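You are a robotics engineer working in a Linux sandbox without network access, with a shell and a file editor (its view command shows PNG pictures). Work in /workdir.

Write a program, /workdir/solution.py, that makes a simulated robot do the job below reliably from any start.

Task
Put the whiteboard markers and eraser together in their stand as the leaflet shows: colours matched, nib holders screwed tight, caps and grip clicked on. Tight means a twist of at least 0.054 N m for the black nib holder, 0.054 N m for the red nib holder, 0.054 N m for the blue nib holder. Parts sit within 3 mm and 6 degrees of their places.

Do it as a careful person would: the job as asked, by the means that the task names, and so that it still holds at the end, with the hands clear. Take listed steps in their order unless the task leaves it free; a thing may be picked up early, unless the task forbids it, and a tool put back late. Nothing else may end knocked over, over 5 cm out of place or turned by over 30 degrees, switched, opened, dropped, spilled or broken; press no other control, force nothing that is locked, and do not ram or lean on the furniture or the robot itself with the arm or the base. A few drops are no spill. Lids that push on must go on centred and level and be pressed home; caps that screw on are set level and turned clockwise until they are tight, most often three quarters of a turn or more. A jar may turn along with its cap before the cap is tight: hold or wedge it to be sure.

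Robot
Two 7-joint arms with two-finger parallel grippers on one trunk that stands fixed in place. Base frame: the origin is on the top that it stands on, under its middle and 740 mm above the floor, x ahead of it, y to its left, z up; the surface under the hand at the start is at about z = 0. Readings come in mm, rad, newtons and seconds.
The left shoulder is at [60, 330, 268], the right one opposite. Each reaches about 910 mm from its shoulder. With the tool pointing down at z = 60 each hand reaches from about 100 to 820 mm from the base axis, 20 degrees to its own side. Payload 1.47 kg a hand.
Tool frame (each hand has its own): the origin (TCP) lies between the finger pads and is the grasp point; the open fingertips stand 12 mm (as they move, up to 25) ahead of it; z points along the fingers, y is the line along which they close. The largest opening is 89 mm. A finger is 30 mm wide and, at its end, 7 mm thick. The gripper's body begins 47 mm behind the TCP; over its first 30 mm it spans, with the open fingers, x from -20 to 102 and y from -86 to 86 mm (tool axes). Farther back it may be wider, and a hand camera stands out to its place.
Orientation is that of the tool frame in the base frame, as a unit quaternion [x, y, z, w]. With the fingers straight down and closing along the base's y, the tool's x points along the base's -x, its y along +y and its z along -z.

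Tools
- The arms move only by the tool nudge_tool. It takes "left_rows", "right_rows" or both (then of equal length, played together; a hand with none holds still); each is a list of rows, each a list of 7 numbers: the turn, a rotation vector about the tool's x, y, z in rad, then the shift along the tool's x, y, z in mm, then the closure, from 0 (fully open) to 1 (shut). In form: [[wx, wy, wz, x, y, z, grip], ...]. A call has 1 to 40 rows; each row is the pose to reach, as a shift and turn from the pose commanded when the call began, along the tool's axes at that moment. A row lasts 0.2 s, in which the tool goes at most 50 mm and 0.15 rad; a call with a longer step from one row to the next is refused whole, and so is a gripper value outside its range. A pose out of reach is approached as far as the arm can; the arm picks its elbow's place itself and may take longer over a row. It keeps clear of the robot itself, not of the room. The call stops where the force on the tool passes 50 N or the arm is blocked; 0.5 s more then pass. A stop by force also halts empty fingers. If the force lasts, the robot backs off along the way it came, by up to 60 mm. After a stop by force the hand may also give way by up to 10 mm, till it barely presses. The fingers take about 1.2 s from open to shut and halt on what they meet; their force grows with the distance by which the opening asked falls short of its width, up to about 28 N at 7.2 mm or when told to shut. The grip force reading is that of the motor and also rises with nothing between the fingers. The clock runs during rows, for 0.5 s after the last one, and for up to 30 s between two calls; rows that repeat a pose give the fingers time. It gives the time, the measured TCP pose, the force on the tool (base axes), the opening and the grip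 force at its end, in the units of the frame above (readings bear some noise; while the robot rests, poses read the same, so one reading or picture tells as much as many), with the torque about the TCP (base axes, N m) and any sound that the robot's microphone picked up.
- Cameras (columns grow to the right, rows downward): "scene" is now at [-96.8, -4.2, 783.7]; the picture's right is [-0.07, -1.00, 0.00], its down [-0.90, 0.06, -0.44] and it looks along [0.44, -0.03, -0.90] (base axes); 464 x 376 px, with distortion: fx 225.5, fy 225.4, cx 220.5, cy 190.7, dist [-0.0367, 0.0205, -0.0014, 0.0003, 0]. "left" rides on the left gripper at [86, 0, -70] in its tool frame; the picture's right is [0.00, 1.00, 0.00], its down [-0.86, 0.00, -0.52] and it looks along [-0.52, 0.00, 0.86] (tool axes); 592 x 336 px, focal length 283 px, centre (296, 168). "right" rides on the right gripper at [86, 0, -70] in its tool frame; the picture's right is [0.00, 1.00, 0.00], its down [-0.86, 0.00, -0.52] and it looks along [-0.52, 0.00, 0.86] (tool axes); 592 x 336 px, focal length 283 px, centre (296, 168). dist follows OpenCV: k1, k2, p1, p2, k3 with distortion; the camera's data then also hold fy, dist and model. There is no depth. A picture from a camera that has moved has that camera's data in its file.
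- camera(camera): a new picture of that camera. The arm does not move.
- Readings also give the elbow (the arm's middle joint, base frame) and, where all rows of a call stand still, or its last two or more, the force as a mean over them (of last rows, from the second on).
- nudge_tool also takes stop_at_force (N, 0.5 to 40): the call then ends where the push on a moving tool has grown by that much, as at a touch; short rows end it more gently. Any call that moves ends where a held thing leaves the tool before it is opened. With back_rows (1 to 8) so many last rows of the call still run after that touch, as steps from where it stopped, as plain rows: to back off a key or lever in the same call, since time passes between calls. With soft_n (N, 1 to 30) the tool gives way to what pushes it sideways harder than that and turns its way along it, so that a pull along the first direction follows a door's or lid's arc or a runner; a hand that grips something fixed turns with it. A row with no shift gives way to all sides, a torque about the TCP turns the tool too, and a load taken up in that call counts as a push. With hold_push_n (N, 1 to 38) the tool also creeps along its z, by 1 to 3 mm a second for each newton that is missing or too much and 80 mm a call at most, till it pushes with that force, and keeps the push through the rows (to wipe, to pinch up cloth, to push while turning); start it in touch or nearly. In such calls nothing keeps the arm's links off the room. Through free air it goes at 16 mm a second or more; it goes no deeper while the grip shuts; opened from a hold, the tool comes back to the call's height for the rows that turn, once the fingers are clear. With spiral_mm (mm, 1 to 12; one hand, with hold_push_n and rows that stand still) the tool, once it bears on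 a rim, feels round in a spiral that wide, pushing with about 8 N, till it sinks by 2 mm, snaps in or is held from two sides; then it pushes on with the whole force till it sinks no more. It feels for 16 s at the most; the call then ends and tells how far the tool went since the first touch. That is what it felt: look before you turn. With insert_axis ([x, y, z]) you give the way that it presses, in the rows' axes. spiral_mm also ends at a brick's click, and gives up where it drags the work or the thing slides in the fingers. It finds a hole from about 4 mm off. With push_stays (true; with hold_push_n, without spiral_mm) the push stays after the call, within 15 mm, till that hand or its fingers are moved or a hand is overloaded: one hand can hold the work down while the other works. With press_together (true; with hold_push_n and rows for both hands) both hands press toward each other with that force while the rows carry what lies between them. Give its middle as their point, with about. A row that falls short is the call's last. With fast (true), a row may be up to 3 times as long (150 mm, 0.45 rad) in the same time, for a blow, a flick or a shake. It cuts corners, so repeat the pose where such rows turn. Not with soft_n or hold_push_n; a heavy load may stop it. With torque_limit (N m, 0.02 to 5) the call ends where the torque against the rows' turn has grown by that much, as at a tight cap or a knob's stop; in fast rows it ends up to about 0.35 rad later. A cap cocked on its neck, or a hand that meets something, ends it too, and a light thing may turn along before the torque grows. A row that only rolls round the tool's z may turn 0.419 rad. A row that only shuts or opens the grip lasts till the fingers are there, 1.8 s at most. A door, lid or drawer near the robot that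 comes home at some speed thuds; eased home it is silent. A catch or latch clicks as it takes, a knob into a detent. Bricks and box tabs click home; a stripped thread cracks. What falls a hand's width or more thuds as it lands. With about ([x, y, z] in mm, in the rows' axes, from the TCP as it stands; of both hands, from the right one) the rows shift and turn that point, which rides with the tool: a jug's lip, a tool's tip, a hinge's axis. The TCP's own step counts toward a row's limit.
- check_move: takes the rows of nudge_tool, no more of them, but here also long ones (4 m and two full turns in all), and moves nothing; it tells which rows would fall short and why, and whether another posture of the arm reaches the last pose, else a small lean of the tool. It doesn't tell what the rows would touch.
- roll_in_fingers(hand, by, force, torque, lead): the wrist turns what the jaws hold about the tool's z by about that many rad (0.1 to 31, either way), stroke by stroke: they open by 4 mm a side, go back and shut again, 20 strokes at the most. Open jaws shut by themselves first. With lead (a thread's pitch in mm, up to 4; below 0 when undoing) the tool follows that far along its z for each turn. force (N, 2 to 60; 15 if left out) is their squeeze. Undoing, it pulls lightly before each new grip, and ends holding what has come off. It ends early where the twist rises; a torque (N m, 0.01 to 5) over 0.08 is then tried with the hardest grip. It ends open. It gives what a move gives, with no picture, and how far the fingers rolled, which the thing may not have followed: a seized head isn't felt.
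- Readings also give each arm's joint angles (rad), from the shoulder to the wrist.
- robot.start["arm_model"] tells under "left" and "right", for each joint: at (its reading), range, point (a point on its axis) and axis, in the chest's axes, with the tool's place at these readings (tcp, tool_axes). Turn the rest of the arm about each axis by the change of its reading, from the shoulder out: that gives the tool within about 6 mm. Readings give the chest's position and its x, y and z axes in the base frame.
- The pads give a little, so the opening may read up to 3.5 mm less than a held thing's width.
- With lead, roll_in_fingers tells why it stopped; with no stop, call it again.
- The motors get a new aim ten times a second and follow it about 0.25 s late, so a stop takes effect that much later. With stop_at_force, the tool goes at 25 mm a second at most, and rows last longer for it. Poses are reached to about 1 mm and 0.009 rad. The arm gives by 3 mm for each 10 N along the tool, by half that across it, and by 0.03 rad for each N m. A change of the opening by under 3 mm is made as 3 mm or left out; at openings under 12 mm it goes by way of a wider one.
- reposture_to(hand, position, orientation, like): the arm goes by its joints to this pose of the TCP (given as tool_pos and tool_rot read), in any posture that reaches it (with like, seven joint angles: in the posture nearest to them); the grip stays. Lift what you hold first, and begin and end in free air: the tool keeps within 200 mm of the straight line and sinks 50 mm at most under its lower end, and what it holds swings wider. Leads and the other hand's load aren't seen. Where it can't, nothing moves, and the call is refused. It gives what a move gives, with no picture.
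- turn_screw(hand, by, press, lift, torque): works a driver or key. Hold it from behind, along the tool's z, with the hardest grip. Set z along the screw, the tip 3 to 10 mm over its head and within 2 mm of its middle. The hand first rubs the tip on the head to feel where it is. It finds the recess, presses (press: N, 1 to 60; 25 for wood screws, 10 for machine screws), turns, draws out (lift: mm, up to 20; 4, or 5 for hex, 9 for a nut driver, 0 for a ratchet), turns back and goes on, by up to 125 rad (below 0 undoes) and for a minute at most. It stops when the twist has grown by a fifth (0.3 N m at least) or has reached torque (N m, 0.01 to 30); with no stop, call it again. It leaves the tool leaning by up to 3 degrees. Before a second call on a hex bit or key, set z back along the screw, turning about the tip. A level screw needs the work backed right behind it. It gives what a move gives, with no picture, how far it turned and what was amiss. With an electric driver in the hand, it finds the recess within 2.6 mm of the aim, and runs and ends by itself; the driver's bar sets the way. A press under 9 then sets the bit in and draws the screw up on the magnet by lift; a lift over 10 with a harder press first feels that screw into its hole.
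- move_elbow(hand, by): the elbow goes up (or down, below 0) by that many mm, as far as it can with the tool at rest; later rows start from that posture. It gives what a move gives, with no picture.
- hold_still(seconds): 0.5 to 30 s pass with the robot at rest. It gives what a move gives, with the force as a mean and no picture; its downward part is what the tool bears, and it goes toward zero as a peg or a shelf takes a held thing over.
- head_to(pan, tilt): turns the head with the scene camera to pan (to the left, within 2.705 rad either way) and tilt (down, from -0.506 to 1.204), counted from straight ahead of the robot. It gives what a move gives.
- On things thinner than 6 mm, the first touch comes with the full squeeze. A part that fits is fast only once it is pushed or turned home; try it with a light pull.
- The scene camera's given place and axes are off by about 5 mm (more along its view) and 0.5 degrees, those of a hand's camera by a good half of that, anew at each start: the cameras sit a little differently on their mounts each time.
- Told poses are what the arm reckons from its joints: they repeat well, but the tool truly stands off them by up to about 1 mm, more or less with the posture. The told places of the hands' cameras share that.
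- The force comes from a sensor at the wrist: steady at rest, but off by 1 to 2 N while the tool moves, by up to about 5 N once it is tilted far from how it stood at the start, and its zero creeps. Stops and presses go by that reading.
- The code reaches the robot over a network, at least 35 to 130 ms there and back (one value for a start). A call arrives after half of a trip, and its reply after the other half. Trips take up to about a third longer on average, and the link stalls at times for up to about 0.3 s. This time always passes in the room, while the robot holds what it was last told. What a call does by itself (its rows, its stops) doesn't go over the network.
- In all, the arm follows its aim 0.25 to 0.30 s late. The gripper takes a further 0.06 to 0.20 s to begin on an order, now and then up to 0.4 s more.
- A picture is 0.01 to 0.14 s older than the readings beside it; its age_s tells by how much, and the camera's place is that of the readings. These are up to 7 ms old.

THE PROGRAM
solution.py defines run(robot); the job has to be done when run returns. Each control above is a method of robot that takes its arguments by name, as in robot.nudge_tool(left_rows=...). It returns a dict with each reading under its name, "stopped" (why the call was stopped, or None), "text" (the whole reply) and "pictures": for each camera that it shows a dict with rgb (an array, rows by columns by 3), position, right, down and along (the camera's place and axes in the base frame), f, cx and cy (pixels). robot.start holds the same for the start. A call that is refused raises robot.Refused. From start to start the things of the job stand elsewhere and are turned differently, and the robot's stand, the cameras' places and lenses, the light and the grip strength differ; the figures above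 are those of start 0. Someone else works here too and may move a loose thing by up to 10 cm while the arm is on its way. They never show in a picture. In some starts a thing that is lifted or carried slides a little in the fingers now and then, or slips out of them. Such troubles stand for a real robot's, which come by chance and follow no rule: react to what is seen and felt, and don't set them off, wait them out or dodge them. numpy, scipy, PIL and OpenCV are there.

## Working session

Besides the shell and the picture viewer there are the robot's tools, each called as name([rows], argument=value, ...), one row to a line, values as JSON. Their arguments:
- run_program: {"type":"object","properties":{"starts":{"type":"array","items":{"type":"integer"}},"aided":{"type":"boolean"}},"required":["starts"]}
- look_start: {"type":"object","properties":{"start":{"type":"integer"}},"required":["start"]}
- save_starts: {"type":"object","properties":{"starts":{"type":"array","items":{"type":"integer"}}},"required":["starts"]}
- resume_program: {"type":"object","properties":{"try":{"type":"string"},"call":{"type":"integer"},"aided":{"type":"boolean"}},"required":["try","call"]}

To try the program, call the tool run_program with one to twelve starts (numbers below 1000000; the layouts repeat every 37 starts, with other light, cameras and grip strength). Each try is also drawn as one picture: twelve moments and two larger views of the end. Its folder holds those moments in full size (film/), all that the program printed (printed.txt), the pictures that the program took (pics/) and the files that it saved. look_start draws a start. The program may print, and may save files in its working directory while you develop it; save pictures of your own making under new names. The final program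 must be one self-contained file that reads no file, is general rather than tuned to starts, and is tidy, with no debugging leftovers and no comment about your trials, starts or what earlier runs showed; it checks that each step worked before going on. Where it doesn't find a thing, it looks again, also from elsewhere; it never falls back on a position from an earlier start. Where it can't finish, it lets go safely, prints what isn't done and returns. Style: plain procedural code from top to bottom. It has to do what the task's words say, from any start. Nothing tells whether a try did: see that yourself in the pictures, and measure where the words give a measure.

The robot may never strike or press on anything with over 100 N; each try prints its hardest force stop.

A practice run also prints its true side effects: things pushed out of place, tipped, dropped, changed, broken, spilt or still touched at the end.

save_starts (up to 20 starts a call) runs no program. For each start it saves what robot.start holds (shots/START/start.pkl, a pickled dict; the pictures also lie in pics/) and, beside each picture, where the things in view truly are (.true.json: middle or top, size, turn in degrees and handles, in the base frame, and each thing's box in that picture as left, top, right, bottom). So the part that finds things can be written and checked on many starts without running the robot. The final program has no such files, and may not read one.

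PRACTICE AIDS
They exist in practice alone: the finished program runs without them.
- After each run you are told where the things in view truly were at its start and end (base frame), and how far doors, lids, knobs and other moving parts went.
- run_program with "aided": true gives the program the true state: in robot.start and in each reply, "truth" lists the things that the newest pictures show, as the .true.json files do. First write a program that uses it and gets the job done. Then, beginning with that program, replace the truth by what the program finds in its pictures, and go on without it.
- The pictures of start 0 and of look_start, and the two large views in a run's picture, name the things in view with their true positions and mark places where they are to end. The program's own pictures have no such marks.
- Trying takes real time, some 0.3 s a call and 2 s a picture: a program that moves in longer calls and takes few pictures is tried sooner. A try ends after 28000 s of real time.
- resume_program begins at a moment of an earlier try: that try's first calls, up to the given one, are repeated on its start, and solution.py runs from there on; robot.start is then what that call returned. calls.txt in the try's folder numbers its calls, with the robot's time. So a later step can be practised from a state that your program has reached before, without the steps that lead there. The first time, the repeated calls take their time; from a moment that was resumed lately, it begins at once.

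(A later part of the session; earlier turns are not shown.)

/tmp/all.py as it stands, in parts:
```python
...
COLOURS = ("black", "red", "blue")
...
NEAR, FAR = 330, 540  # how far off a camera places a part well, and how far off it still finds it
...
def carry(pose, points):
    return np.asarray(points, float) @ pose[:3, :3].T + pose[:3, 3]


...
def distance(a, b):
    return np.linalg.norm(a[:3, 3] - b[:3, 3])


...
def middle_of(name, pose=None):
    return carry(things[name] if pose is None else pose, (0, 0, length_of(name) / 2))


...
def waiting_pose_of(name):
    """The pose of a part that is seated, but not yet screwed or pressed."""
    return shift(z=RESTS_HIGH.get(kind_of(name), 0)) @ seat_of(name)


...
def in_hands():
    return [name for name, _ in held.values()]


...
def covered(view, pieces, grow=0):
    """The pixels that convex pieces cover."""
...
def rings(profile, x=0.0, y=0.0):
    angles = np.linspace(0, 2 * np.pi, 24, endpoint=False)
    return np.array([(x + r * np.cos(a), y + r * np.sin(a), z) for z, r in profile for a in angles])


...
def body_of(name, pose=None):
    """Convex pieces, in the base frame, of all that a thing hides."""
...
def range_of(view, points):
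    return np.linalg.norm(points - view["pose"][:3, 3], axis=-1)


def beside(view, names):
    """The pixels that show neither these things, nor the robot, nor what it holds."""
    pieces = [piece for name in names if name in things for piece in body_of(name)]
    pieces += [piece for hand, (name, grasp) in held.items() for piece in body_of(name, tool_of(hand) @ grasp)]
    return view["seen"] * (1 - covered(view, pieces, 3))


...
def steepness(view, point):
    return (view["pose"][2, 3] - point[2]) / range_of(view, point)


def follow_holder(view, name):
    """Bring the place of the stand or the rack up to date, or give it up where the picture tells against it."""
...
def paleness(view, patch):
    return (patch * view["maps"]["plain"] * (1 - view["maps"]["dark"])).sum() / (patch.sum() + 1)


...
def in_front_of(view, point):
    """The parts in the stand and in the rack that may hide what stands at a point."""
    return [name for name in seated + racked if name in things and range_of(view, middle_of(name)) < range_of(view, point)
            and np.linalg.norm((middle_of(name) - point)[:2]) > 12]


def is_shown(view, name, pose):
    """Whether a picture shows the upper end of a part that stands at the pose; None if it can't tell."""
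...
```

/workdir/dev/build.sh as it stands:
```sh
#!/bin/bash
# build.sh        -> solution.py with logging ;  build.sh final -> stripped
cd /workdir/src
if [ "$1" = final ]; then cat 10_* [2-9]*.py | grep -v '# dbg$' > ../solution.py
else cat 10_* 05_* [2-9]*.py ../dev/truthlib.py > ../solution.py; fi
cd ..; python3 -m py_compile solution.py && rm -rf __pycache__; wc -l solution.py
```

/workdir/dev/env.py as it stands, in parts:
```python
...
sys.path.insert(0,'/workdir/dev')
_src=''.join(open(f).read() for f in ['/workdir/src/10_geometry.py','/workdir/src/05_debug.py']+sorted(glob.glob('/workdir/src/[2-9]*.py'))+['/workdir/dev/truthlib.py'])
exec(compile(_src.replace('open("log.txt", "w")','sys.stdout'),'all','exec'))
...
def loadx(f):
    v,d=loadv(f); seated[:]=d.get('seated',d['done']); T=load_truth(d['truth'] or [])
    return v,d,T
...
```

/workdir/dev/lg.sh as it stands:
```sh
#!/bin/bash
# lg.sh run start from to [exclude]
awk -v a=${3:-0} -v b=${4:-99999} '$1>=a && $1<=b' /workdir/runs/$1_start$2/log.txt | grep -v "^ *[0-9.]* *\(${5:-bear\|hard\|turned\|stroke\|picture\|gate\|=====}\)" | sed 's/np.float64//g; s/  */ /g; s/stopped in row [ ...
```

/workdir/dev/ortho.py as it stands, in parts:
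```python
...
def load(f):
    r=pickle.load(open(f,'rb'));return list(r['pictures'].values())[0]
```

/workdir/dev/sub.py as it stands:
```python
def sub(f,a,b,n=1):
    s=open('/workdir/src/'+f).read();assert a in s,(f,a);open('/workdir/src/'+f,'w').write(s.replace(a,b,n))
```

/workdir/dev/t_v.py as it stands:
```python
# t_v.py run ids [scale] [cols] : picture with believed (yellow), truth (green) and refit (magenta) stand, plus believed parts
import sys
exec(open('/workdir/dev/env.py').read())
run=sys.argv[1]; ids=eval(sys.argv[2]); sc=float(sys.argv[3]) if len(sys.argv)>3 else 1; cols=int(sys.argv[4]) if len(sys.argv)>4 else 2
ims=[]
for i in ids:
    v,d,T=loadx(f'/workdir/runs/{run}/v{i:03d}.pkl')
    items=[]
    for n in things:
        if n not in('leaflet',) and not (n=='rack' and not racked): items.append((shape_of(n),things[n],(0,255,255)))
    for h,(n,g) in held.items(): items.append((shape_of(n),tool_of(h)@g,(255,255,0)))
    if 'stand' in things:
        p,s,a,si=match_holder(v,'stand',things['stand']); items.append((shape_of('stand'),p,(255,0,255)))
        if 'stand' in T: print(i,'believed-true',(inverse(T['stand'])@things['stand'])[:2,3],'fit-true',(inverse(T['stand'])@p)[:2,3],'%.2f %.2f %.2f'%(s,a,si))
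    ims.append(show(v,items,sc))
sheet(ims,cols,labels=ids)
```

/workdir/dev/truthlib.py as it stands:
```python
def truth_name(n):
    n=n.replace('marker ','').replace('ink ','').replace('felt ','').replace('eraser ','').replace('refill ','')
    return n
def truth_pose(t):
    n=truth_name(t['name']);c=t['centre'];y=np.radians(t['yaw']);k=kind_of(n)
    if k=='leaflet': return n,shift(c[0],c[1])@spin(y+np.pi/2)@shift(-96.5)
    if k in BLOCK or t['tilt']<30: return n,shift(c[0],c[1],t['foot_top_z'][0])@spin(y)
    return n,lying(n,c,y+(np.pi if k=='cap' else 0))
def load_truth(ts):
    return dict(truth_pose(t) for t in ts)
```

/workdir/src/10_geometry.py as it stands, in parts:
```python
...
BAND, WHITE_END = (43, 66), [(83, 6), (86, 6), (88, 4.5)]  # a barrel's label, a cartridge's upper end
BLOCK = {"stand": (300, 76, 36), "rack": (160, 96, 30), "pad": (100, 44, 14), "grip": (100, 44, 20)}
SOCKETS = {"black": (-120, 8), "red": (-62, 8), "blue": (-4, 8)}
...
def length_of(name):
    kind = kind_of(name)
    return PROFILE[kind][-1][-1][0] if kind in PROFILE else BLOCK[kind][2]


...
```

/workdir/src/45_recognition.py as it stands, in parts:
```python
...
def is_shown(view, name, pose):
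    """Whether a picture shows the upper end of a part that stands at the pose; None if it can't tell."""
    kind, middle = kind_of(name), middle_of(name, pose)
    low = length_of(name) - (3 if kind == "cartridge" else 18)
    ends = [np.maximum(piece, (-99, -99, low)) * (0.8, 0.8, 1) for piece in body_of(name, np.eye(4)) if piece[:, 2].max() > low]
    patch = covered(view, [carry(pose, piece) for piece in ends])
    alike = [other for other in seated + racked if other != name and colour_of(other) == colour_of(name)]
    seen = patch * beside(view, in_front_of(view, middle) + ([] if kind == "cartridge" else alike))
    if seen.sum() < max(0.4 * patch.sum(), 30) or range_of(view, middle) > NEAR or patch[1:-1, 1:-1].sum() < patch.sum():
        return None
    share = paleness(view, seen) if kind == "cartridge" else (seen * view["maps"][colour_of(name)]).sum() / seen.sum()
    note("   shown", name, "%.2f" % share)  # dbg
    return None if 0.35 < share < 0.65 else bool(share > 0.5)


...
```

```bash
cd /workdir; cat > dev/t_cart.py <<'EOF'
import sys,os
exec(open('/workdir/dev/env.py').read())
from multiprocessing import Pool
def one(f):
    d=pickle.load(open(f,'rb'))
    if 'stand' not in d['things'] or d['camera']=='scene': return []
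    cs=[c for c in COLOURS if c+' barrel' in d['done'] and c+' nib holder' not in d['seated']]
    if not cs: return []
    v,d,T=loadx(f); globals()['note']=lambda *a:None
    follow_holder(v,'stand')
    if 'stand' not in things: return []
    out=[]
    for c in cs:
        n=c+' cartridge'; pose=waiting_pose_of(n)
        if n in in_hands(): continue
        lab = n in d['seated'] if n not in T else distance(T[n],pose)<8
        old=is_shown(v,n,pose)
        middle=middle_of(n,pose)
        res=[]
        for z0,z1,r in((82,82,4.8),(83,84,4),(82,85,4.5)):
            patch=covered(v,[carry(pose,rings([(z0,r),(z1,r)]))])
            seen=patch*beside(v,in_front_of(v,middle))
            if seen.sum()<max(0.4*patch.sum(),25) or range_of(v,middle)>NEAR or patch[1:-1,1:-1].sum()<patch.sum(): res.append(np.nan)
            else: res.append(paleness(v,seen))
        out.append((f,c,lab,old,res,steepness(v,middle),range_of(v,middle)))
    return out
fs=[f for r in sys.argv[1:] for f in sorted(glob.glob(f'/workdir/runs/{r}_start*/v*.pkl'))]
with Pool(os.cpu_count()) as p: R=[x for o in p.map(one,fs,8) for x in o]
pickle.dump(R,open('/tmp/cart.pkl','wb'))
from collections import Counter
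for lab in(True,False):
    print(lab,'old',Counter(r[3] for r in R if r[2]==lab))
    for k in range(3):
        a=np.array([r[4][k] for r in R if r[2]==lab]); print('  new',k,'nan',np.isnan(a).sum(),np.histogram(a[~np.isnan(a)],np.arange(0,1.01,.1))[0])
EOF
nproc; time python3 dev/t_cart.py 030 033 038 2>&1 | tail -20
```

```text
2
True old Counter({None: 410, True: 289})
  new 0 nan 405 [  1   1   0   0   1   3   3   9  24 252]
  new 1 nan 405 [  0   0   0   0   0   2   2   0   5 285]
  new 2 nan 404 [  0   0   0   0   1   2   1   5  18 268]
False old Counter({None: 388, False: 234, True: 3})
  new 0 nan 369 [252   3   1   0   0   0   0   0   0   0]
  new 1 nan 368 [242   7   4   3   0   0   0   0   0   1]
  new 2 nan 369 [232  15   3   4   1   0   0   0   1   0]
real	0m42.043s
user	1m19.577s
sys	0m2.525s
```

```bash
cd /workdir; python3 - <<'EOF'
import pickle,numpy as np
R=pickle.load(open('/tmp/cart.pkl','rb'))
for r in R:
    if (r[2] and r[4][0]<0.7) or (not r[2] and (r[3] or r[4][1]>0.3)): print(r[0][14:],r[1],r[2],r[3],np.round(r[4],2),'%.2f %.0f'%r[5:])
EOF
```

```text
030_start38/v018.pkl red False False [0.16 0.33 0.26] 0.52 304
030_start43/v025.pkl red True True [0.07 0.97 0.74] 0.23 230
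030_start43/v025.pkl blue True True [0.17 0.99 0.77] 0.25 215
030_start46/v031.pkl blue True None [0.62 0.98 0.86] 0.24 193
030_start48/v036.pkl red True True [0.59 0.84 0.74] 0.62 270
030_start48/v096.pkl red True True [0.64 0.87 0.79] 0.63 267
033_start57/v031.pkl black True True [0.55 0.68 0.63] 0.92 190
033_start57/v032.pkl red False True [ nan 0.91 0.85] 0.80 219
033_start57/v037.pkl black True None [0.52 0.62 0.56] 0.92 190
033_start57/v038.pkl black True None [0.43 0.52 0.45] 0.91 193
033_start57/v038.pkl red True True [0.69 0.87 0.82] 0.80 220
038_start66/v027.pkl black False True [0.05 0.28 0.35] 0.68 257
038_start66/v027.pkl red False None [0.09 0.36 0.42] 0.58 299
038_start66/v028.pkl black False True [0.03 0.22 0.31] 0.68 257
038_start66/v028.pkl red False None [0.02 0.3  0.37] 0.59 299
```

```bash
cd /workdir; python3 - <<'EOF'
exec(open('/workdir/dev/sub.py').read())
sub('45_recognition.py','''    low = length_of(name) - (3 if kind == "cartridge" else 18)
    ends = [np.maximum(piece, (-99, -99, low)) * (0.8, 0.8, 1) for piece in body_of(name, np.eye(4)) if piece[:, 2].max() > low]
    patch = covered(view, [carry(pose, piece) for piece in ends])
''','''    low = length_of(name) - 18
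    ends = [np.maximum(piece, (-99, -99, low)) * (0.8, 0.8, 1) for piece in body_of(name, np.eye(4)) if piece[:, 2].max() > low]
    patch = covered(view, [carry(pose, piece) for piece in ([rings(IN_MOUTH)] if kind == "cartridge" else ends)])
''')
sub('45_recognition.py','max(0.4 * patch.sum(), 30)','max(0.4 * patch.sum(), 25)')
sub('10_geometry.py','''BLOCK = {"stand"''','''IN_MOUTH = [(83, 4), (84, 4)]  # that part of a cartridge which hides its barrel's bore
BLOCK = {"stand"''')
EOF
python3 dev/t_cart.py 030 033 038 2>&1 | grep old; W=150 dev/lg.sh 038 83 0 900 | grep -v "follow\|noted\|shade" | head -70
```

```text
True old Counter({None: 408, True: 291})
False old Counter({None: 369, False: 255, True: 1})
 0.0 calibrate left 0.93 [-1.2 -1.06 4.32]
 0.0 calibrate right 0.95 [ 3.4 -2.28 -4.57]
 0.0 leaflet 0.88
 0.0 find 2 stand spot [325. 0. 10.] doubt 1800
 7.8 search stand 0.97 [280. 76.] [array([0.99, 0.99, 1. ])]
 7.8 search rack 0.37 [ 312. -172.] []
 7.8 find 1 rack spot [275. 25. 10.] doubt 1549
   (+3)
 12.0 search rack 0.35 [420. 108.] []
 12.0 find 1 rack spot [225. 250. 10.] doubt 1320
 19.1 search rack 0.99 [256. 340.] [array([0.88, 1. , 1. ])]
 19.1 find 6 red nib holder spot [375. -25. 10.] doubt 1721
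 22.9 find 2 red cap spot [150. 175. 10.] doubt 1517
 27.1 find 2 red cap spot [ 325. -300. 10.] doubt 1399
 31.8 plan black barrel right (0.45, (0.49), (0.29))
 48.9 gripped black barrel right 20.3 [ 0.19 -0.1 0.46] [-1.2 0.3 0.1]
 51.8 DROP black barrel 0 [239.7 332. 173.9]
 53.2 hold black barrel [-22.85 -2.64 77.38] 5 w 45.5 
 54.9 hold black barrel [-87.91 -85.37 123.78] 90 w 0.0 
 54.9 LOST black barrel [239.9 331.9 173.8]
 54.9 find 1 black barrel spot [200. 400. 10.] doubt 1707
 69.4 find 1 black barrel spot [175. 225. 10.] doubt 1580
 88.6 shown black barrel 0.00
 88.6 shown black barrel 0.00
 88.6 shown black barrel 0.00
 88.6 plan black barrel None (0.45, (0.49), (0.29))
 118.8 refused reposture_to it found no way there; nothing moved
 118.8 off the way left None [ 0.49 -0.51 0.37 3.01 -0.04 1.28 -0.31] [ 0.08 -0.53 0.37 2.4 -0.09 1.32 -0.53]
 120.1 refused reposture_to it found no way there; nothing moved
 120.1 off the way left None [ 0.49 -0.51 0.37 3.01 -0.04 1.28 -0.31] [ 0.28 -0.52 0.38 2.7 -0.07 1.31 -0.42]
 120.1 refused reposture_to it found no way there; nothing moved
 120.1 off the way left None [ 0.49 -0.51 0.37 3.01 -0.04 1.28 -0.31] [ 0.28 -0.52 0.38 2.7 -0.07 1.31 -0.42]
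 121.4 refused reposture_to it found no way there; nothing moved
 121.4 off the way left None [ 0.49 -0.51 0.37 3.01 -0.04 1.28 -0.31] [ 0.39 -0.52 0.36 2.86 -0.06 1.29 -0.36]
 121.4 not arrived left [ 0.49 -0.51 0.37 3.01 -0.04 1.28 -0.31] [ 0.39 -0.52 0.36 2.86 -0.06 1.29 -0.36]
 121.4 plan black barrel None (0.45, (0.49), (0.29))
 135.2 refused reposture_to it found no way there; nothing moved
 135.2 off the way left None [-0.56 -0.72 1.62 2.78 0.35 1.43 2.44] [-0.22 -0.71 1.12 2.63 0.32 1.54 1.21]
 136.9 refused reposture_to it found no way there; nothing moved
 136.9 off the way left None [-0.56 -0.72 1.62 2.78 0.35 1.43 2.44] [-0.39 -0.7 1.36 2.7 0.32 1.48 1.84]
 136.9 refused reposture_to it found no way there; nothing moved
 136.9 off the way left None [-0.56 -0.72 1.62 2.78 0.35 1.43 2.44] [-0.39 -0.7 1.36 2.7 0.32 1.48 1.84]
 138.3 refused reposture_to it found no way there; nothing moved
 138.3 off the way left None [-0.56 -0.72 1.62 2.78 0.35 1.43 2.44] [-0.47 -0.71 1.49 2.74 0.33 1.46 2.15]
 138.3 not arrived left [-0.56 -0.72 1.62 2.78 0.35 1.43 2.44] [-0.47 -0.71 1.49 2.74 0.33 1.46 2.15]
 138.3 plan black barrel None (0.45, (0.49), (0.29))
 154.1 tracked black barrel 0.420863309352518 0.7700831024930748
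 157.6 rake black barrel [ 0.54 0.25 26.19] [ 0.3 -0.3 0.4] [31.39 73.58 0. ] [-0.34 0.04 -0.94]
 157.6 raked black barrel [-30.85 -73.33 26.19] [ 0.3 -0.3 0.4]
 158.8 find 1 black barrel spot [150. 225. 10.] doubt 1709
 177.7 shown black barrel 0.03
 177.7 plan black barrel None (0.45, (0.49), (0.29))
 204.2 refused reposture_to it found no way there; nothing moved
 204.2 off the way right None [ 1.78 0.55 -0.44 2.03 2.28 0.63 -2.41] [ 1.69 0.15 -0.5 2.21 1.78 0.56 -2.12]
 204.2 refused reposture_to it found no way there; nothing moved
 204.2 off the way right None [ 1.78 0.55 -0.44 2.03 2.28 0.63 -2.41] [ 1.69 0.15 -0.5 2.21 1.78 0.56 -2.12]
 205.5 refused reposture_to it found no way there; nothing moved
 205.5 off the way right None [ 1.78 0.55 -0.44 2.03 2.28 0.63 -2.41] [ 1.7 0.35 -0.43 2.12 2.03 0.58 -2.27]
 205.5 refused reposture_to it found no way there; nothing moved
 205.5 off the way right None [ 1.78 0.55 -0.44 2.03 2.28 0.63 -2.41] [ 1.7 0.35 -0.43 2.12 2.03 0.58 -2.27]
 205.5 not arrived right [ 1.78 0.55 -0.44 2.03 2.28 0.63 -2.41] [ 1.7 0.35 -0.43 2.12 2.03 0.58 -2.27]
 205.5 plan black barrel None (0.45, (0.49), (0.29))
 242.2 tracked black barrel 0.6512455516014235 0.7805555555555556
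 245.5 rake black barrel [ 0.07 -0.04 25.59] [ 0.1 -1. 0.4] [32.57 73.07 0. ] [-0.34 0.05 -0.94]
 245.5 raked black barrel [-32.5 -73.11 25.59] [ 0.1 -1. 0.4]
 246.8 find 1 black barrel spot [125. 225. 10.] doubt 1709
 270.4 plan black barrel None (0.45, (0.49), (0.29))
 294.6 refused reposture_to it found no way there; nothing moved
 294.6 off the way left None [-0.19 -0.68 1.54 2.86 0.28 1.36 2.44] [-0.82 -0.27 0.7 2.2 0.13 1.36 2.48]
 296.8 refused reposture_to it found no way there; nothing moved
```

```bash
cd /workdir; cat dev/t_truth.py; python3 dev/t_truth.py 038_start83 "black nib holder" | head -30
```

```text
# t_truth.py run name from to : true place of a thing in the kept pictures
import sys,glob,pickle
last=None
for f in sorted(glob.glob(f'/workdir/runs/{sys.argv[1]}/v*.pkl')):
    d=pickle.load(open(f,'rb'))
    for t in d['truth'] or []:
        if sys.argv[2] in t['name']:
            s=(t['name'],t['centre'],t['yaw'],t['tilt'])
            if s!=last: print(f[-7:-4],d['now']['time'],*s)
            last=s
001 7.8 black nib holder [112.0, -105.0, 9.0] 94.0 105
028 580.3 black nib holder [112.0, -105.0, 9.0] 93.0 105
030 597.5 black nib holder [-26.0, -162.0, 9.0] -70.0 105
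```

```bash
cd /workdir; cat src/30_motion.py src/20_clearance.py
```

```text
# ----------------------------------------------------------------------------------------- motion

def ask(robot, control, **arguments):
    """Call a control and keep its readings; None if it is refused."""
    try:
        reply = getattr(robot, control)(**arguments)
    except robot.Refused as why:
        note("refused", control, why)  # dbg
        return None
    now.update({key: value for key, value in reply.items() if key != "pictures"})
    sounds.extend(word for line in reply["text"].splitlines() if "heard" in line for word in re.findall("[a-z]+", line))
    if reply["stopped"] or "heard" in reply["text"]: note("  *", control, reply["stopped"], [line for line in reply["text"].splitlines() if "heard" in line]) if "as much as was asked" not in (reply["stopped"] or "") else 0  # dbg
    TRUTH[0] = reply.get("truth", TRUTH[0])  # dbg
    for hand in held: note("      hold", held[hand][0], HOLD(hand), control) if HOLD(hand) else 0  # dbg
    for hand in [hand for hand in held if width_of(hand) < 6 or "left the tool" in (reply["stopped"] or "")]:
        note("LOST", held[hand][0], tool_of(hand)[:3, 3])  # dbg
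        name, grasp = held.pop(hand)
        last_seen[name] = let_go_at[name] = middle_of(name, tool_of(hand) @ grasp)
        oriented.discard(name)
    return reply


def joints_of(hand):
    return np.array(now[hand + "_joint angles"], float)


def tool_of(hand):
    return frame(now[hand + "_tool_pos"], Rotation.from_quat(now[hand + "_tool_rot"]).as_matrix())


def width_of(hand):
    return now[hand + "_grip_width"]


def force_on(hand):
    return np.array(now[hand + "_wrist_force"], float)


def balls_of(hand):
    return hand_balls(width_of(hand), held.get(hand))


def row(hand, turn=(0, 0, 0), move=(0, 0, 0)):
    return [float(value) for value in (*turn, *move, np.clip(1 - opening[hand] / FULLY_OPEN, 0, 1))]


def nudge(robot, hand, rows, **options):
    return ask(robot, "nudge_tool", **{hand + "_rows": rows}, **options)


def set_fingers(robot, hand, width):
    for _ in range(3):
        if opening[hand] == width and width_of(hand) > width - 4:
            return
        opening[hand] = width
        nudge(robot, hand, [row(hand)])


def glide(robot, hand, pose, step=25.0, **options):
    """One straight move of the tool; tells whether it ran to its end."""
    here = tool_of(hand)
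    turn, move = turn_between(here, pose), carry(inverse(here), pose[:3, 3])
    count = int(np.clip(np.ceil(max(np.linalg.norm(move) / step, np.linalg.norm(turn) / 0.12)), 1, 40))
    reply = nudge(robot, hand, [row(hand, turn * k / count, move * k / count) for k in range(1, count + 1)], **options)
    return bool(reply) and not reply["stopped"]


def step(robot, hand, moves):
    """Shift the tool through points that are given in base axes, from where it was last told to be."""
    nudge(robot, hand, [row(hand, move=move) for move in np.array(moves, float) @ tool_of(hand)[:3, :3]])


def is_at(hand, pose, within=1.0):
    here = tool_of(hand)
    return distance(here, pose) < within and np.linalg.norm(turn_between(here, pose)) < within / 60


def settle(robot, hand, pose, within=1.0, **options):
    """Go straight to a pose and take out what the move left over."""
    for _ in range(3):
        if is_at(hand, pose, within):
            return True
        if not glide(robot, hand, pose, **options):
            return False
    return is_at(hand, pose, 2 * within + 1)


def find_way(hand, goal, solids, other_arm):
    """Postures that lead from the present one to the goal along free straight lines, or None."""
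    start, balls = joints_of(hand), balls_of(hand)
    ends = np.minimum(clearance(hand, np.array([start, goal]), balls, solids, other_arm), 0) - 1
    weights = np.array([1, 1, 0.8, 0.8, 0.5, 0.5, 0.25])

    def free(a, b):
        count = int(np.linalg.norm((b - a) * weights) / 0.035) + 2
        for stride in (5, 1):
            way = a + np.linspace(0, 1, count)[::-stride, None] * (b - a)
            from_ends = np.linalg.norm((way[:, None] - [start, goal]) * weights, axis=2)
            wanted = np.minimum((ends + 60 * from_ends).min(1), 15)
            if (clearance(hand, way, balls, solids, other_arm) < wanted).any():
                return False
        return True

    if free(start, goal):
        return [goal]
    trees = [[[start]], [[goal]]]
    for attempt in range(500):
        grown, met = trees[attempt % 2], trees[1 - attempt % 2]
        base = grown[chance.integers(len(grown))][-1]
        above = postures(hand, shift(*chance.normal((0, 0, 130), 50)) @ tool_at(hand, base))
        if len(above) and attempt % 6 < 4:
            sample = above[np.argmin(np.linalg.norm(above - base - chance.normal(0, 0.2, 7), axis=1))]
        else:
            sample = base + chance.random() * (met[0][0] - base) * 0.6 + chance.normal(0, 0.2, 7) / weights
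            sample = np.clip(sample, LOWEST + 0.1, HIGHEST - 0.1)
        branch = min(grown, key=lambda way: np.linalg.norm((way[-1] - sample) * weights))
        if not free(branch[-1], sample):
            continue
        grown.append(branch + [sample])
        for twig in sorted(met, key=lambda way: np.linalg.norm((way[-1] - sample) * weights))[:2]:
            if free(sample, twig[-1]):
                way = (grown[-1] + twig[::-1])[::1 - 2 * (attempt % 2)]
                short, i = [], 0
                while i < len(way) - 1:
                    i = next(j for j in range(len(way) - 1, i, -1) if j == i + 1 or free(way[i], way[j]))
                    short.append(way[i])
                return short
    return None


def apart(hand, first, second):
    """The farthest that any part of an arm is from its place in another posture."""
    centres = arm_balls(hand, np.array([first, second]), PALM_BALLS)[0]
    return np.linalg.norm(centres[0] - centres[1], axis=1).max()


def follow(robot, hand, goal):
    """Bring the arm into a posture, in steps short enough for it to keep to the planned way."""
    limits = np.array([0.8, 0.7, 0.9, 0.9, 1.1, 1.1, 2.0])
    for stride in (1, 0.6, 0.4, 0.3):
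        if apart(hand, joints_of(hand), goal) < 8:
            return True
        way = find_way(hand, goal, obstacles(), arm_solids(OTHER[hand]))
        if way is None:
            note("no way", hand, joints_of(hand), goal)  # dbg
            return False
        steps = []
        for a, b in zip([joints_of(hand)] + way, way):
            steps += list(np.linspace(a, b, int((abs(b - a) / limits).max() / stride) + 2)[1:])
        for posture in steps:
            pose = tool_at(hand, posture)
            reply = ask(robot, "reposture_to", hand=hand, position=pose[:3, 3].tolist(),
                        orientation=Rotation.from_matrix(pose[:3, :3]).as_quat().tolist(), like=posture.tolist())
            if not reply or reply["stopped"] or apart(hand, joints_of(hand), posture) > 45:
                note("off the way", hand, reply and reply["stopped"], posture, joints_of(hand))  # dbg
                break
        else:
            return True
        if is_at(hand, tool_at(hand, goal), 3):
            return True
    return False


def rest_postures(hand):
    """Postures that keep an idle arm high and turned away from the work, the best first."""
    return [np.array([swing, lean, 0, bend, 0, 3 - lean - bend, joints_of(hand)[6]])
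            for forms in (((0.1, 1.55), (-0.25, 1.55)), ((0.55, 1.1), (-0.7, 1.7)))
            for swing in (-1.6, -2.1, -1.2, -2.6, -2.9, -0.8, -0.4, 0, 0.4, 0.8) for lean, bend in forms]


def stand_aside(robot, hand, needed=()):
    """Rest an arm where it leaves room for the postures that the other arm needs."""
    other, choices = OTHER[hand], rest_postures(hand)
    free = clearance(hand, np.array(choices), balls_of(hand), obstacles(), COLUMN[other]) > 20
    choices = [posture for posture, fits in zip(choices, free) if fits]
    choices.sort(key=lambda posture: abs(posture - joints_of(hand)).max() > 0.3)
    if len(needed):
        centres, radii, _ = arm_balls(other, np.array(needed), balls_of(other))
        choices.sort(key=lambda posture: -min(least_gap(centres, radii, arm_solids(hand, posture)).min(), 40))
    return any(abs(posture - joints_of(hand)).max() < 0.3 or follow(robot, hand, posture) for posture in choices[:3])


def travel(robot, hand, chain):
    """Go to the first posture of a chain, with the other arm clear of all of it."""
    if not stand_aside(robot, OTHER[hand], chain):
        stand_aside(robot, hand)
        stand_aside(robot, OTHER[hand], chain)
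    return follow(robot, hand, chain[0])


def reach(hand, poses, balls, solids, caution):
    """The easiest chain of like postures through the poses, as (cost, chain), or None."""
    options = [postures(hand, pose) for pose in poses]
    if not all(len(many) for many in options):
        return None
    chains = [options[-1]]
    for many, pose, later in zip(options[-2::-1], poses[-2::-1], poses[:0:-1]):
        change = np.linalg.norm(chains[0][:, None] - many[None], axis=2)
        allowed = 0.25 + distance(pose, later) / 130 + 1.5 * np.linalg.norm(turn_between(pose, later))
        alike = change.min(1) < allowed
        chains = [many[change.argmin(1)[alike]]] + [chain[alike] for chain in chains]
    if not len(chains[0]):
        return None
    costs = (strain(hand, chains[0]) + strain(hand, chains[-1])) / 2
    costs += 0.06 * np.linalg.norm(chains[0] - joints_of(hand), axis=1)
    order = np.flatnonzero(costs < 3.5)
    for _, arm, chain, way in shunned:
        if distance(way[0], poses[0]) < 80:
            costs += 0.6 * (np.linalg.norm(turn_between(way[0], poses[0])) < 0.1)
            costs += 1.0 * (arm == hand) * (abs(chains[0] - chain[0]).max(1) < 0.35)
    order = order[np.argsort(costs[order])]
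    order = order[np.unique((np.linspace(0, 1, 20) ** 2 * (len(order) - 1)).astype(int))] if len(order) else order
    for many in chains[::-1]:
        if len(order):
            spare = clearance(hand, many[order], balls, solids, COLUMN[OTHER[hand]], caution)
            costs[order] += 0.02 * np.clip(15 - spare, 0, None)
            order = order[spare > 0]
    if not len(order):
        return None
    best = order[np.argmin(costs[order])]
    return costs[best], [many[best] for many in chains]


# -------------------------------------------------------------------------------------- clearance
# A solid is a box with rounded edges, packed as one row: middle, axes, half sizes, radius.

def solid(pose, half, radius=0.0):
    return np.concatenate([pose[:3, 3], pose[:3, :3].ravel(), half, [radius]])


def rod(start, end, radius):
    start, end = np.array(start, float), np.array(end, float)
    along = end - start
    axes = rotation_z(heading_of(along)) @ rotation_y(np.arctan2(np.hypot(*along[:2]), along[2]))
    return solid(frame((start + end) / 2, axes), (0, 0, np.linalg.norm(along) / 2), radius)


def gaps(points, solids):
    """Signed distances, points by solids."""
    axes = solids[:, 3:12].reshape(-1, 3, 3)
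    local = points @ np.hstack(axes) - np.einsum("mi,mij->mj", solids[:, :3], axes).ravel()
    over = abs(local).reshape(len(points), -1, 3) - solids[:, 12:15]
    deepest = np.maximum(np.maximum(over[..., 0], over[..., 1]), over[..., 2])
    outside = np.maximum(over, 0)
    return np.sqrt(np.einsum("nmi,nmi->nm", outside, outside)) + np.minimum(deepest, 0) - solids[:, 15]


POLE = np.array([(-3.0, 0, 120), (-175, 0, 780)])
MAST = np.array([rod(*POLE, 20), solid(shift(-2, 0, 22), (16, 16, 0), 27),
                 rod((-2, 0, 40), (-2, 0, 85), 36), solid(shift(-12, 0, 110), (78, 16, 6), 8),
                 solid(shift(-145, 0, 790), (30, 30, 10), 50)])
FEET = np.array([part for x, y, _ in SHOULDER.values()
                 for part in (solid(shift(x, y, -30), (12, 12, 0), 56), rod((x, y, 25), (x - 85, y, 25), 24))])
COLUMN = {hand: rod(shoulder - 225 * UP, shoulder, 52)[None] for hand, shoulder in SHOULDER.items()}


def solids_of(name):
    kind, pose = kind_of(name), things[name]
    if kind == "leaflet":
        depth, height = LEAFLET_TOP
        board = pose @ shift(depth / 2, 0, height / 2) @ tip_over(np.arctan2(depth, height))
        return [solid(board, (3, LEAFLET_WIDTH / 2, np.hypot(depth, height) / 2), 8),
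                solid(pose @ shift(0.75 * LEAFLET_FOOT, 0, 60), (LEAFLET_FOOT / 4, LEAFLET_WIDTH / 2, 60), 8)]
    if kind in BLOCK:
        half, doubt = np.array(BLOCK[kind]) / 2, 2.5 * (kind == "rack")
        return [solid(pose @ shift(z=half[2] - doubt), half, 1.5 + doubt)]
    radius = thickness_of(name) / 2
    return [solid(pose @ shift(z=length_of(name) / 2), (0, 0, length_of(name) / 2 - radius / 2), radius + 1.5)]


def obstacles(skip=(), cautious=True):
    """The solids of all that is known; while a tall thing is missing, it may be anywhere on the table."""
    rows = [row for name in things if name not in skip for row in solids_of(name)]
    unknown = cautious and ("stand" not in things or (racked and "rack" not in things))
    return np.array(rows + [solid(shift(z=150 * bool(unknown) - 500), (5000, 5000, 500))] + room.get("walls", []))


def fingertips(width):
    """How far the fingertips stand ahead of the TCP."""
    return np.interp(width, (0, 21, 45, 62, FULLY_OPEN), (24.7, 25.3, 23.6, 20.9, 12.5))


def hand_balls(width, load=None):
    """Balls over the gripper and its load, in the tool frame: x, y, z, radius, room to keep."""
    tips, half = fingertips(width), width / 2
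    finger = [(x, half + 3.5, tips - 3.5, 3.5, 0) for x in (-11.5, -4, 4, 11.5)]
    finger += [(x, half + 4, tips - 11, 4, 0) for x in (-11, 0, 11)]
    finger += [(x, half + 6, tips - back, 6.5, 1) for x in (-9, 9) for back in (22, 33, 44)]
    root = np.array([0, half + 13, tips - 54, 13, 3])
    knuckle = np.array([0, 43 + 0.37 * width, -37 - 0.35 * width, 13, 3])
    finger = np.array(finger + [root, (root + knuckle) / 2, knuckle])
    balls = [np.c_[PALM_BALLS, np.full(len(PALM_BALLS), 5)], finger, finger * (1, -1, 1, 1, 1)]
    if load:
        name, grasp = load
        if kind_of(name) in BLOCK:
            radius, spots = 10, [(x, y, 10) for x in (-41, -14, 14, 41) for y in (-13, 13)]
        else:
            radius = thickness_of(name) / 2
            spots = [(0, 0, z) for z in np.linspace(radius, length_of(name) - radius, 6)]
        balls.append(np.c_[carry(grasp, spots), np.tile((radius, 0), (len(spots), 1))])
    return np.vstack(balls)


def hand_room(pose, balls, solids):
    """The least gap between the gripper alone and the solids, the mast and the arms' feet."""
    points = carry(pose, balls[:, :3])
    gap = gaps(points, np.vstack([solids, MAST, FEET])) - (balls[:, 3] + balls[:, 4])[:, None]
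    return gap.min()


def arm_balls(hand, many, balls):
    """The centres (postures by balls by 3), radii and links of the balls over an arm and its hand."""
    origins, frames = forward(hand, many)
    links = np.r_[ARM_BALLS[:, 0], np.full(len(balls), 7)].astype(int)
    local = np.vstack([ARM_BALLS[:, 1:4] * (1, -SIDE[hand], 1), balls[:, :3]])
    centres = origins[:, links] + np.einsum("nbij,bj->nbi", frames[:, links], local)
    return centres, np.r_[ARM_BALLS[:, 4], balls[:, 3]], links


def arm_solids(hand, joints=None):
    balls = np.vstack([PALM_BALLS, [(0, y, z, 36) for y in (-42, 42) for z in (-50, -8)]])
    posture = joints_of(hand) if joints is None else joints
    centres, radii, _ = arm_balls(hand, posture[None], balls)
    return np.array([solid(frame(centre), (0, 0, 0), radius) for centre, radius in zip(centres[0], radii)])


def least_gap(centres, radii, solids):
    """For each posture, the least gap between its balls and the solids."""
    middle = centres.mean(0)
    reach = np.linalg.norm(centres - middle, axis=2).max(0) + radii + 50
    close = gaps(middle, solids) < reach[:, None]
    if not close.any():
        return np.full(len(centres), 50.0)
    chosen = close.any(1)
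    gap = gaps(centres[:, chosen].reshape(-1, 3), solids[close.any(0)]).min(1)
    return np.minimum((gap.reshape(len(centres), -1) - radii[chosen]).min(1), 50)


def clearance(hand, many, balls, solids, other_arm, caution=1.0):
    """For each posture, the room that is left beyond the margins, to the room and to the robot."""
    centres, radii, links = arm_balls(hand, many, balls)
    margins = np.r_[np.where(ARM_BALLS[:, 0] > 1, caution * LINK_MARGIN, 0), balls[:, 4]]
    moving = links > 0
    to_room = least_gap(centres[:, moving], (radii + margins)[moving], solids)
    to_mast = least_gap(centres[:, moving], radii[moving], np.vstack([MAST, FEET])) - caution * MAST_MARGIN
    coarse, radii = (links < 7) | (radii > 12), radii + 6 * (radii < 15)
    to_other = least_gap(centres[:, moving], radii[moving], other_arm)
    first, second = np.nonzero((links[:, None] - links[None] >= 3) & (coarse | (np.arange(len(links)) % 3 == 0))[:, None])
    between = np.linalg.norm(centres[:, first] - centres[:, second], axis=2) - radii[first] - radii[second]
    near_wrist = (links[first] == 7) & (links[second] == 4)
    to_self = (between + 18 * near_wrist).min(1)
    return np.minimum(np.minimum(to_room, to_mast), np.minimum(to_other, to_self) - caution * BODY_MARGIN)
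```

```bash
cd /workdir; W=150 dev/lg.sh 038 83 570 600 'bear\|follow\|noted\|shade' | head -20; cat src/50_planning.py
```

```text
 572.9 DROP red cartridge 2 [126.6 -10.9 208.9]
 574.4 *  None ['heard: thud']
 574.4 hold red cartridge [ 8.02 -67.45 148.1 ] 90 w 44.8 
 575.8 hold red cartridge [ 8.28 -67. 149.13] 90 w 0.0 
 575.8 LOST red cartridge [127.7 -10.7 208.9]
 575.8 find 1 red cartridge spot [125. 0. 10.] doubt 1702
 580.3 picture 28 left
 580.3 shown red cartridge 0.00
 580.3 plan red cartridge None (0.0, (0.18), (0.38))
 585.0 picture 29 left
 585.0 tracked red cartridge 0.7668711656441718 0.9939024390243902
 592.1 gripped red cartridge left 11.9 [-0.12 0.13 0.66] [ 0.9 -0.1 1. ]
 597.5 picture 30 left
 597.5 bare 0.000 15795.0
# --------------------------------------------------------------------------------------- planning
# A plan is (cost, hand, chain of postures, tool poses): the arm travels to the first pose and goes
# on to the others in straight lines.

def easiest(hands, choices, width, skip=(), caution=1.0):
    """The best plan for any of the hands through any of the lists of poses, or None."""
    balls, solids, plans = hand_balls(width), obstacles(skip), []
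    for poses in choices:
        if all(hand_room(pose, balls, solids) > 0 for pose in poses[::-1]):
            found = [(reach(hand, poses, balls, solids, caution), hand) for hand in hands]
            plans += [(way[0], hand, way[1], poses) for way, hand in found if way]
    return min(plans, key=lambda plan: plan[0], default=None)


def plan_view(point, away, slants, headings=ALL_ROUND[::2], hands=HANDS, skip=()):
    """The best plan to see a point from that far off, along a line that nothing crosses."""
    blockers = np.vstack([obstacles(skip, cautious=False), MAST, FEET, *COLUMN.values()])
    choices = []
    for slant, heading in itertools.product(slants, headings):
        line = point - np.linspace(25, away, 30)[:, None] * pointing_down(point, heading, slant)[:3, 2]
        if gaps(line, blockers).min() > 12:
            choices.append([pointing_down(line[-1], heading, slant - CAMERA_TILT) @ inverse(frame(CAMERA))])
    return easiest(hands, choices, FULLY_OPEN)


def finger_corners(tool, name):
    return carry(tool, box((-15, 15), [0], [fingertips(thickness_of(name))]))


def lowered(tool, name, height):
    """The tool pose, moved up or down till the lowest corner of its fingers is at the height."""
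    return shift(z=height - finger_corners(tool, name)[:, 2].min()) @ tool


def pinching(name, point, heading, lean, height):
    """A tool pose whose fingers reach down to the height and bear on the part around the point."""
    offset = shift(-np.clip(20 * lean, -15, 15), 0, -fingertips(thickness_of(name)))
    return lowered(pointing_down(point, heading, lean) @ offset, name, height)


def span_of(name, tool):
    """The opening that lets the fingers of a tool pose pass a part."""
    return 2 * abs(carry(inverse(tool), np.vstack(body_of(name)))[:, 1]).max() + FINGER_GAP


def grasps_of(name):
    """The ways to take a part, as it rests now, for seating: (penalty, tool poses that hold it alike)."""
    kind, pose = kind_of(name), things[name]
    if kind in BLOCK:
        ways = [(3 * abs(lean) + max(lean, 0) + abs(along) / 40,
                 [pinching(name, carry(pose @ spin(turn), (along, 0, 0)), heading_of(pose[:3, 0]) + turn, lean,
                           pose[2, 3] + FINGER_FOOT[kind]) for turn in (0, np.pi)])
                for lean in (0, -0.2, 0.2, -0.4, 0.4, -0.65, 0.65) for along in (0, -18, 18, -34, 34)]
        return sorted(ways, key=lambda way: way[0])
    if is_upright(pose):
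        height, depth = UPRIGHT_GRASP[kind]
        return [(1.5 * abs(lean) + max(lean, 0),
                 [pointing_down(carry(pose, (0, 0, height)), heading, lean) @ shift(z=depth - fingertips(thickness_of(name)))
                  for heading in ALL_ROUND]) for lean in (0, -0.3, 0.3, -0.6, -0.85, 0.6, 0.85)]
    ways, along = [], np.array([*pose[:2, 2], 0])
    for penalty, turn, lean in LYING_GRASPS:
        tool = pinching(name, pose[:3, 3], heading_of(along) + turn, lean, level_of(name) + TABLE_GAP)
        excess = carry(inverse(pose), finger_corners(tool, name))[:, 2].min() - FINGER_FOOT[kind]
        ways.append((penalty, [shift(*(-excess * along / (along @ along))) @ tool]))
    return ways


def plain_grasps_of(name):
    """The ways to take a part just to move it."""
    kind, pose = kind_of(name), things[name]
    if kind in BLOCK or is_upright(pose):
        return grasps_of(name)
    point = carry(pose, (0, 0, PROFILE[kind][0][1][0] / 2))
    ways = [(abs(lean) + 3 * abs(skew),
             [pinching(name, point, heading_of(pose[:3, 2]) + turn + skew, lean, level_of(name) + TABLE_GAP)
              for turn in (0, np.pi)])
            for lean in (0, -0.3, 0.3, -0.6, 0.6, 0.72, -0.9, -1.15) for skew in (0, -0.25, 0.25, -0.5, 0.5, -0.8, 0.8, -1.1, 1.1, -1.3, 1.3)]
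    return sorted([way for way in ways if span_of(name, way[1][0]) < FULLY_OPEN - 4], key=lambda way: way[0])


def seating(name, tool):
    """From the tool pose that has a held part in its seat: the poses to come by, to wait at and to let go."""
    kind = kind_of(name)
    let_go = shift(z=RESTS_HIGH.get(kind, 0)) @ tool
    if kind == "cartridge":
        let_go = lowered(tool, name, ENTRANCE[kind] + 3)
    return [shift(z=ENTRANCE[kind] + above - SEAT[kind]) @ tool for above in (55, WAITS_ABOVE)] + [let_go]


def plan_seating(hand, name, grasp):
    turns = (0, np.pi) if kind_of(name) in BLOCK else ALL_ROUND
    choices = [seating(name, seat_of(name) @ spin(turn) @ inverse(grasp)) for turn in turns]
    return easiest([hand], choices, thickness_of(name) + FINGER_GAP, [name])


def plan_pick(name, to_seat=True, seatings=None, caution=1.0):
    """The best plan to take a part, if need be so that the same hand can seat it; or None."""
    best, seatings = None, {} if seatings is None else seatings
    for way, (penalty, tools) in enumerate(grasps_of(name) if to_seat else plain_grasps_of(name)):
        approaches = [[[shift(z=HOVER) @ tool, tool] for tool in tools]]
        if name not in racked:
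            approaches.append([[tool @ shift(z=-HOVER), tool] for tool in tools])
        for hand, choices in itertools.product(HANDS, approaches):
            limit = (best[0] if best else np.inf) - penalty - 0.3 * (choices is not approaches[0])
            pick = limit > 0.6 and easiest([hand], choices, span_of(name, tools[0]), [name], caution)
            if not pick or pick[0] + 0.3 > limit:
                continue
            if to_seat and (hand, way) not in seatings:
                seatings[hand, way] = plan_seating(hand, name, inverse(pick[3][1]) @ things[name])
            place = seatings[hand, way] if to_seat else pick
            if place and pick[0] + place[0] < limit:
                best = (penalty + pick[0] + place[0], *pick[1:])
                CHOICE[0] = (round(penalty, 2), round(pick[0], 2), round(place[0], 2))  # dbg
    return best


def plan_move(name):
    """The best plan to take a part just to move it, with less room to spare if need be; or None."""
    return next(filter(None, (plan_pick(name, to_seat=False, caution=caution) for caution in CAUTIONS)), None)


def ways_out(name):
    """Strokes of a fingertip that would free a part, the best first: (start, move), behind the part or on its top."""
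    body, middle, ways = np.vstack(body_of(name)), middle_of(name), []
    around = np.vstack([row for other in things if other != name for row in solids_of(other)] + [MAST, FEET])
    axis = heading_of(things[name][:3, 0 if is_upright(things[name]) else 2])
    for turn in ALL_ROUND[::3]:
        ahead, aside = rotation_z(axis + turn)[:, :2].T
        spare = [gaps(body + far * ahead, around).min() for far in (0, 15, 30, 60)]
        if min(spare) > spare[0] - 1.5 and spare[-1] > spare[0] + 8 and over_table(middle + 60 * ahead, 40):
            behind = middle + (((body - middle) @ ahead).min() - 20) * ahead + (body[:, 2].min() + 3 - middle[2]) * UP
            ways += [(spare[-1], behind + offset * aside, 80 * ahead) for offset in (0, -6, 6)]
            if kind_of(name) in BLOCK or not is_upright(things[name]):
                top = middle + (body[:, 2].max() - 4 - middle[2]) * UP
                ways += [(spare[-1] / offset, top + offset * ahead, 45 * ahead) for offset in (3, 8)]
    return [way[1:] for way in sorted(ways, key=lambda way: -way[0])]


def plan_rake(name):
    """The best plan to get a part out of a nook with shut fingers, by pushing it or by rolling it under them."""
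    for (start, move), caution in itertools.product(ways_out(name), CAUTIONS[::2]):
        tools = [lowered(pointing_down(start, heading, lean) @ shift(-15 * np.sign(lean), 0, -fingertips(0)), name, start[2])
                 for heading in ALL_ROUND[::2] + chance.random() for lean in (0, -0.35, 0.35, -0.7, 0.7, -1)]
        if start[2] < middle_of(name)[2]:
            tools = [tool for tool in tools if hand_room(tool, hand_balls(0), np.array(solids_of(name))) > 0]
        plan = easiest(HANDS, [[shift(z=35) @ tool, tool, shift(*move) @ tool] for tool in tools], 0, [name], caution)
        if plan:
            return plan
    return None


def table_cells(step):
    """Points on the table within reach, and how far each is from the things and the robot's feet."""
    xs = np.arange(-1000, 1301, step)
    cells = np.stack(np.meshgrid(xs, xs - 150, [10.0], indexing="ij"), -1).reshape(-1, 3)
    in_reach = np.min([np.linalg.norm((cells - SHOULDER[hand])[:, :2], axis=1) for hand in HANDS], 0) < 850
    cells = cells[in_reach & over_table(cells)]
    solids = np.vstack([row for name in things for row in solids_of(name)] + [MAST, FEET])
    return cells, gaps(cells, solids).min(1)


def plan_laying(hand):
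    """The best plan to set a held part down on a free spot from which it can be seated, or None."""
    name, grasp = held[hand]
    cells, spare = table_cells(60)
    for _, _, _, poses in shunned:
        spare = np.minimum(spare, np.linalg.norm((cells - poses[-1][:3, 3])[:, :2], axis=1))
    cells = cells[(spare > 70) & over_table(cells, 120)]
    cells = cells[np.argsort(np.linalg.norm(cells - MIDDLE, axis=1))]
    best, seatings = None, {}
    for count, cell in enumerate(cells[:60:2]):
        for heading in ALL_ROUND[::3] + chance.random():
            pose = standing(cell, heading) if name in taken_upright else lying(name, cell, heading)
            tool = shift(z=0.5) @ pose @ inverse(grasp)
            plan = easiest([hand], [[shift(z=HOVER) @ tool, tool]], thickness_of(name) + FINGER_GAP)
            if plan and (not best or plan[0] + 1 < best[0]):
                things[name] = pose
                later = "stand" in things and plan_pick(name, seatings=seatings)
                del things[name]
                cost = plan[0] + (later[0] if later else 8)
                best = (cost, *plan[1:]) if not best or cost < best[0] else best
        if best and best[0] < 1.6 + 0.25 * count:
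            break
    return best


def plan_strokes(name):
    """The best plan to twist a nib holder: above it, then on it from a stroke's start to its end."""
    point = carry(seat_of(name), (0, 0, COLLAR + fingertips(STEM)))
    for caution, stroke in itertools.product(CAUTIONS, (4.1, 2.9, 2.1, 1.3)):
        choices = [[pointing_down(point + 50 * UP, heading)]
                   + [pointing_down(point, heading - turn) for turn in np.linspace(0, stroke, int(stroke / 0.45) + 2)]
                   + [pointing_down(point + 50 * UP, heading - stroke)] for heading in ALL_ROUND]
        plan = easiest(HANDS, choices, STEM + FINGER_GAP, [name], caution)
        if plan:
            return plan
    return None


def plan_press(name):
    """The best plan to press on the middle of a part with shut fingers."""
    top = carry(seat_of(name), (0, 0, length_of(name)))
    for caution, leans in itertools.product(CAUTIONS, ([0], [-0.3, 0.3])):
        tools = [pointing_down(top, heading, lean) @ shift(-15 * np.sign(lean), 0, -fingertips(0))
                 for heading in ALL_ROUND for lean in leans]
        plan = easiest(HANDS, [[shift(z=45) @ tool, tool] for tool in tools], 0, [name, RESTS_ON[name]], caution)
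        if plan:
            return plan
    return None
```

```bash
cd /workdir; python3 dev/t_v.py 038_start83 "[28,29,30]" 1 2; python3 dev/t_truth.py 038_start83 "red cartridge" | tail -4; python3 - <<'EOF'
import pickle
for i in (28,29,30):
    d=pickle.load(open(f'/workdir/runs/038_start83/v{i:03d}.pkl','rb'))
    print(i,d['now']['time'],d['now']['left_tool_pos'],d['now']['left_tool_rot'],[ (t['name'],t['centre']) for t in d['truth'] if 'black nib' in t['name']], d['things'].get('black nib holder',[[0]*4]*4)[0][3])
EOF
grep -n "^ *5[89][0-9]\.\|59[0-9]" runs/038_start83/calls.txt | head -20
```

```text
28 believed-true [1.26 0.58] fit-true [-0.53 -0.98] 0.98 0.98 0.43
29 believed-true [1.26 0.58] fit-true [-0.49 -1.8 ] 0.99 0.98 0.29
30 believed-true [-0.49 -1.8 ] fit-true [-1.01 -0.79] 0.99 1.00 0.52
28 580.3 [96.2, -73.3, 153.9] [-0.566, 0.825, -0.002, -0.005] [('black nib holder', [112.0, -105.0, 9.0])] 103.43158404919934
29 585.0 [129.0, -76.4, 95.8] [-0.628, 0.778, 0.001, 0.001] [('black nib holder', [112.0, -105.0, 9.0])] 103.43158404919934
30 597.5 [139.5, -9.8, 97.6] [0.885, -0.465, -0.003, 0.0] [('black nib holder', [-26.0, -162.0, 9.0])] 103.43158404919934
270:270 590.4 s nudge_tool
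271:271 592.1 s nudge_tool
272:272 594.0 s nudge_tool
273:273 597.5 s reposture_to
274:274 597.6 s camera
```

View /workdir/view/a.png

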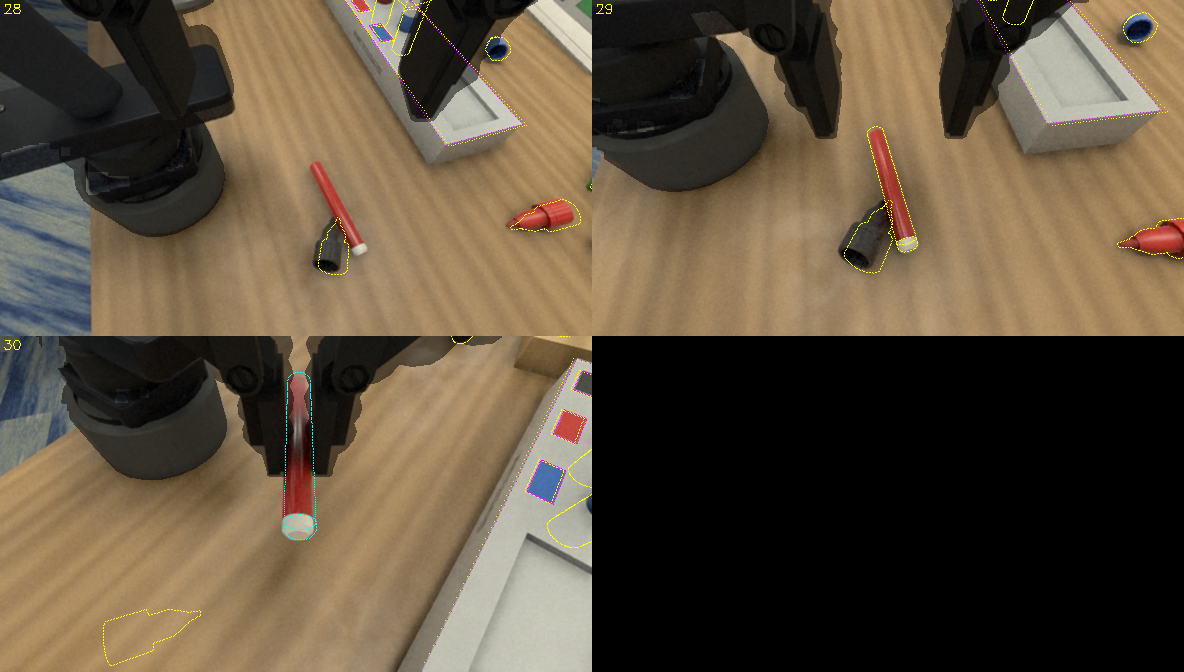

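```bash
cd /workdir; dev/build.sh
```

```text
2135 solution.py
```

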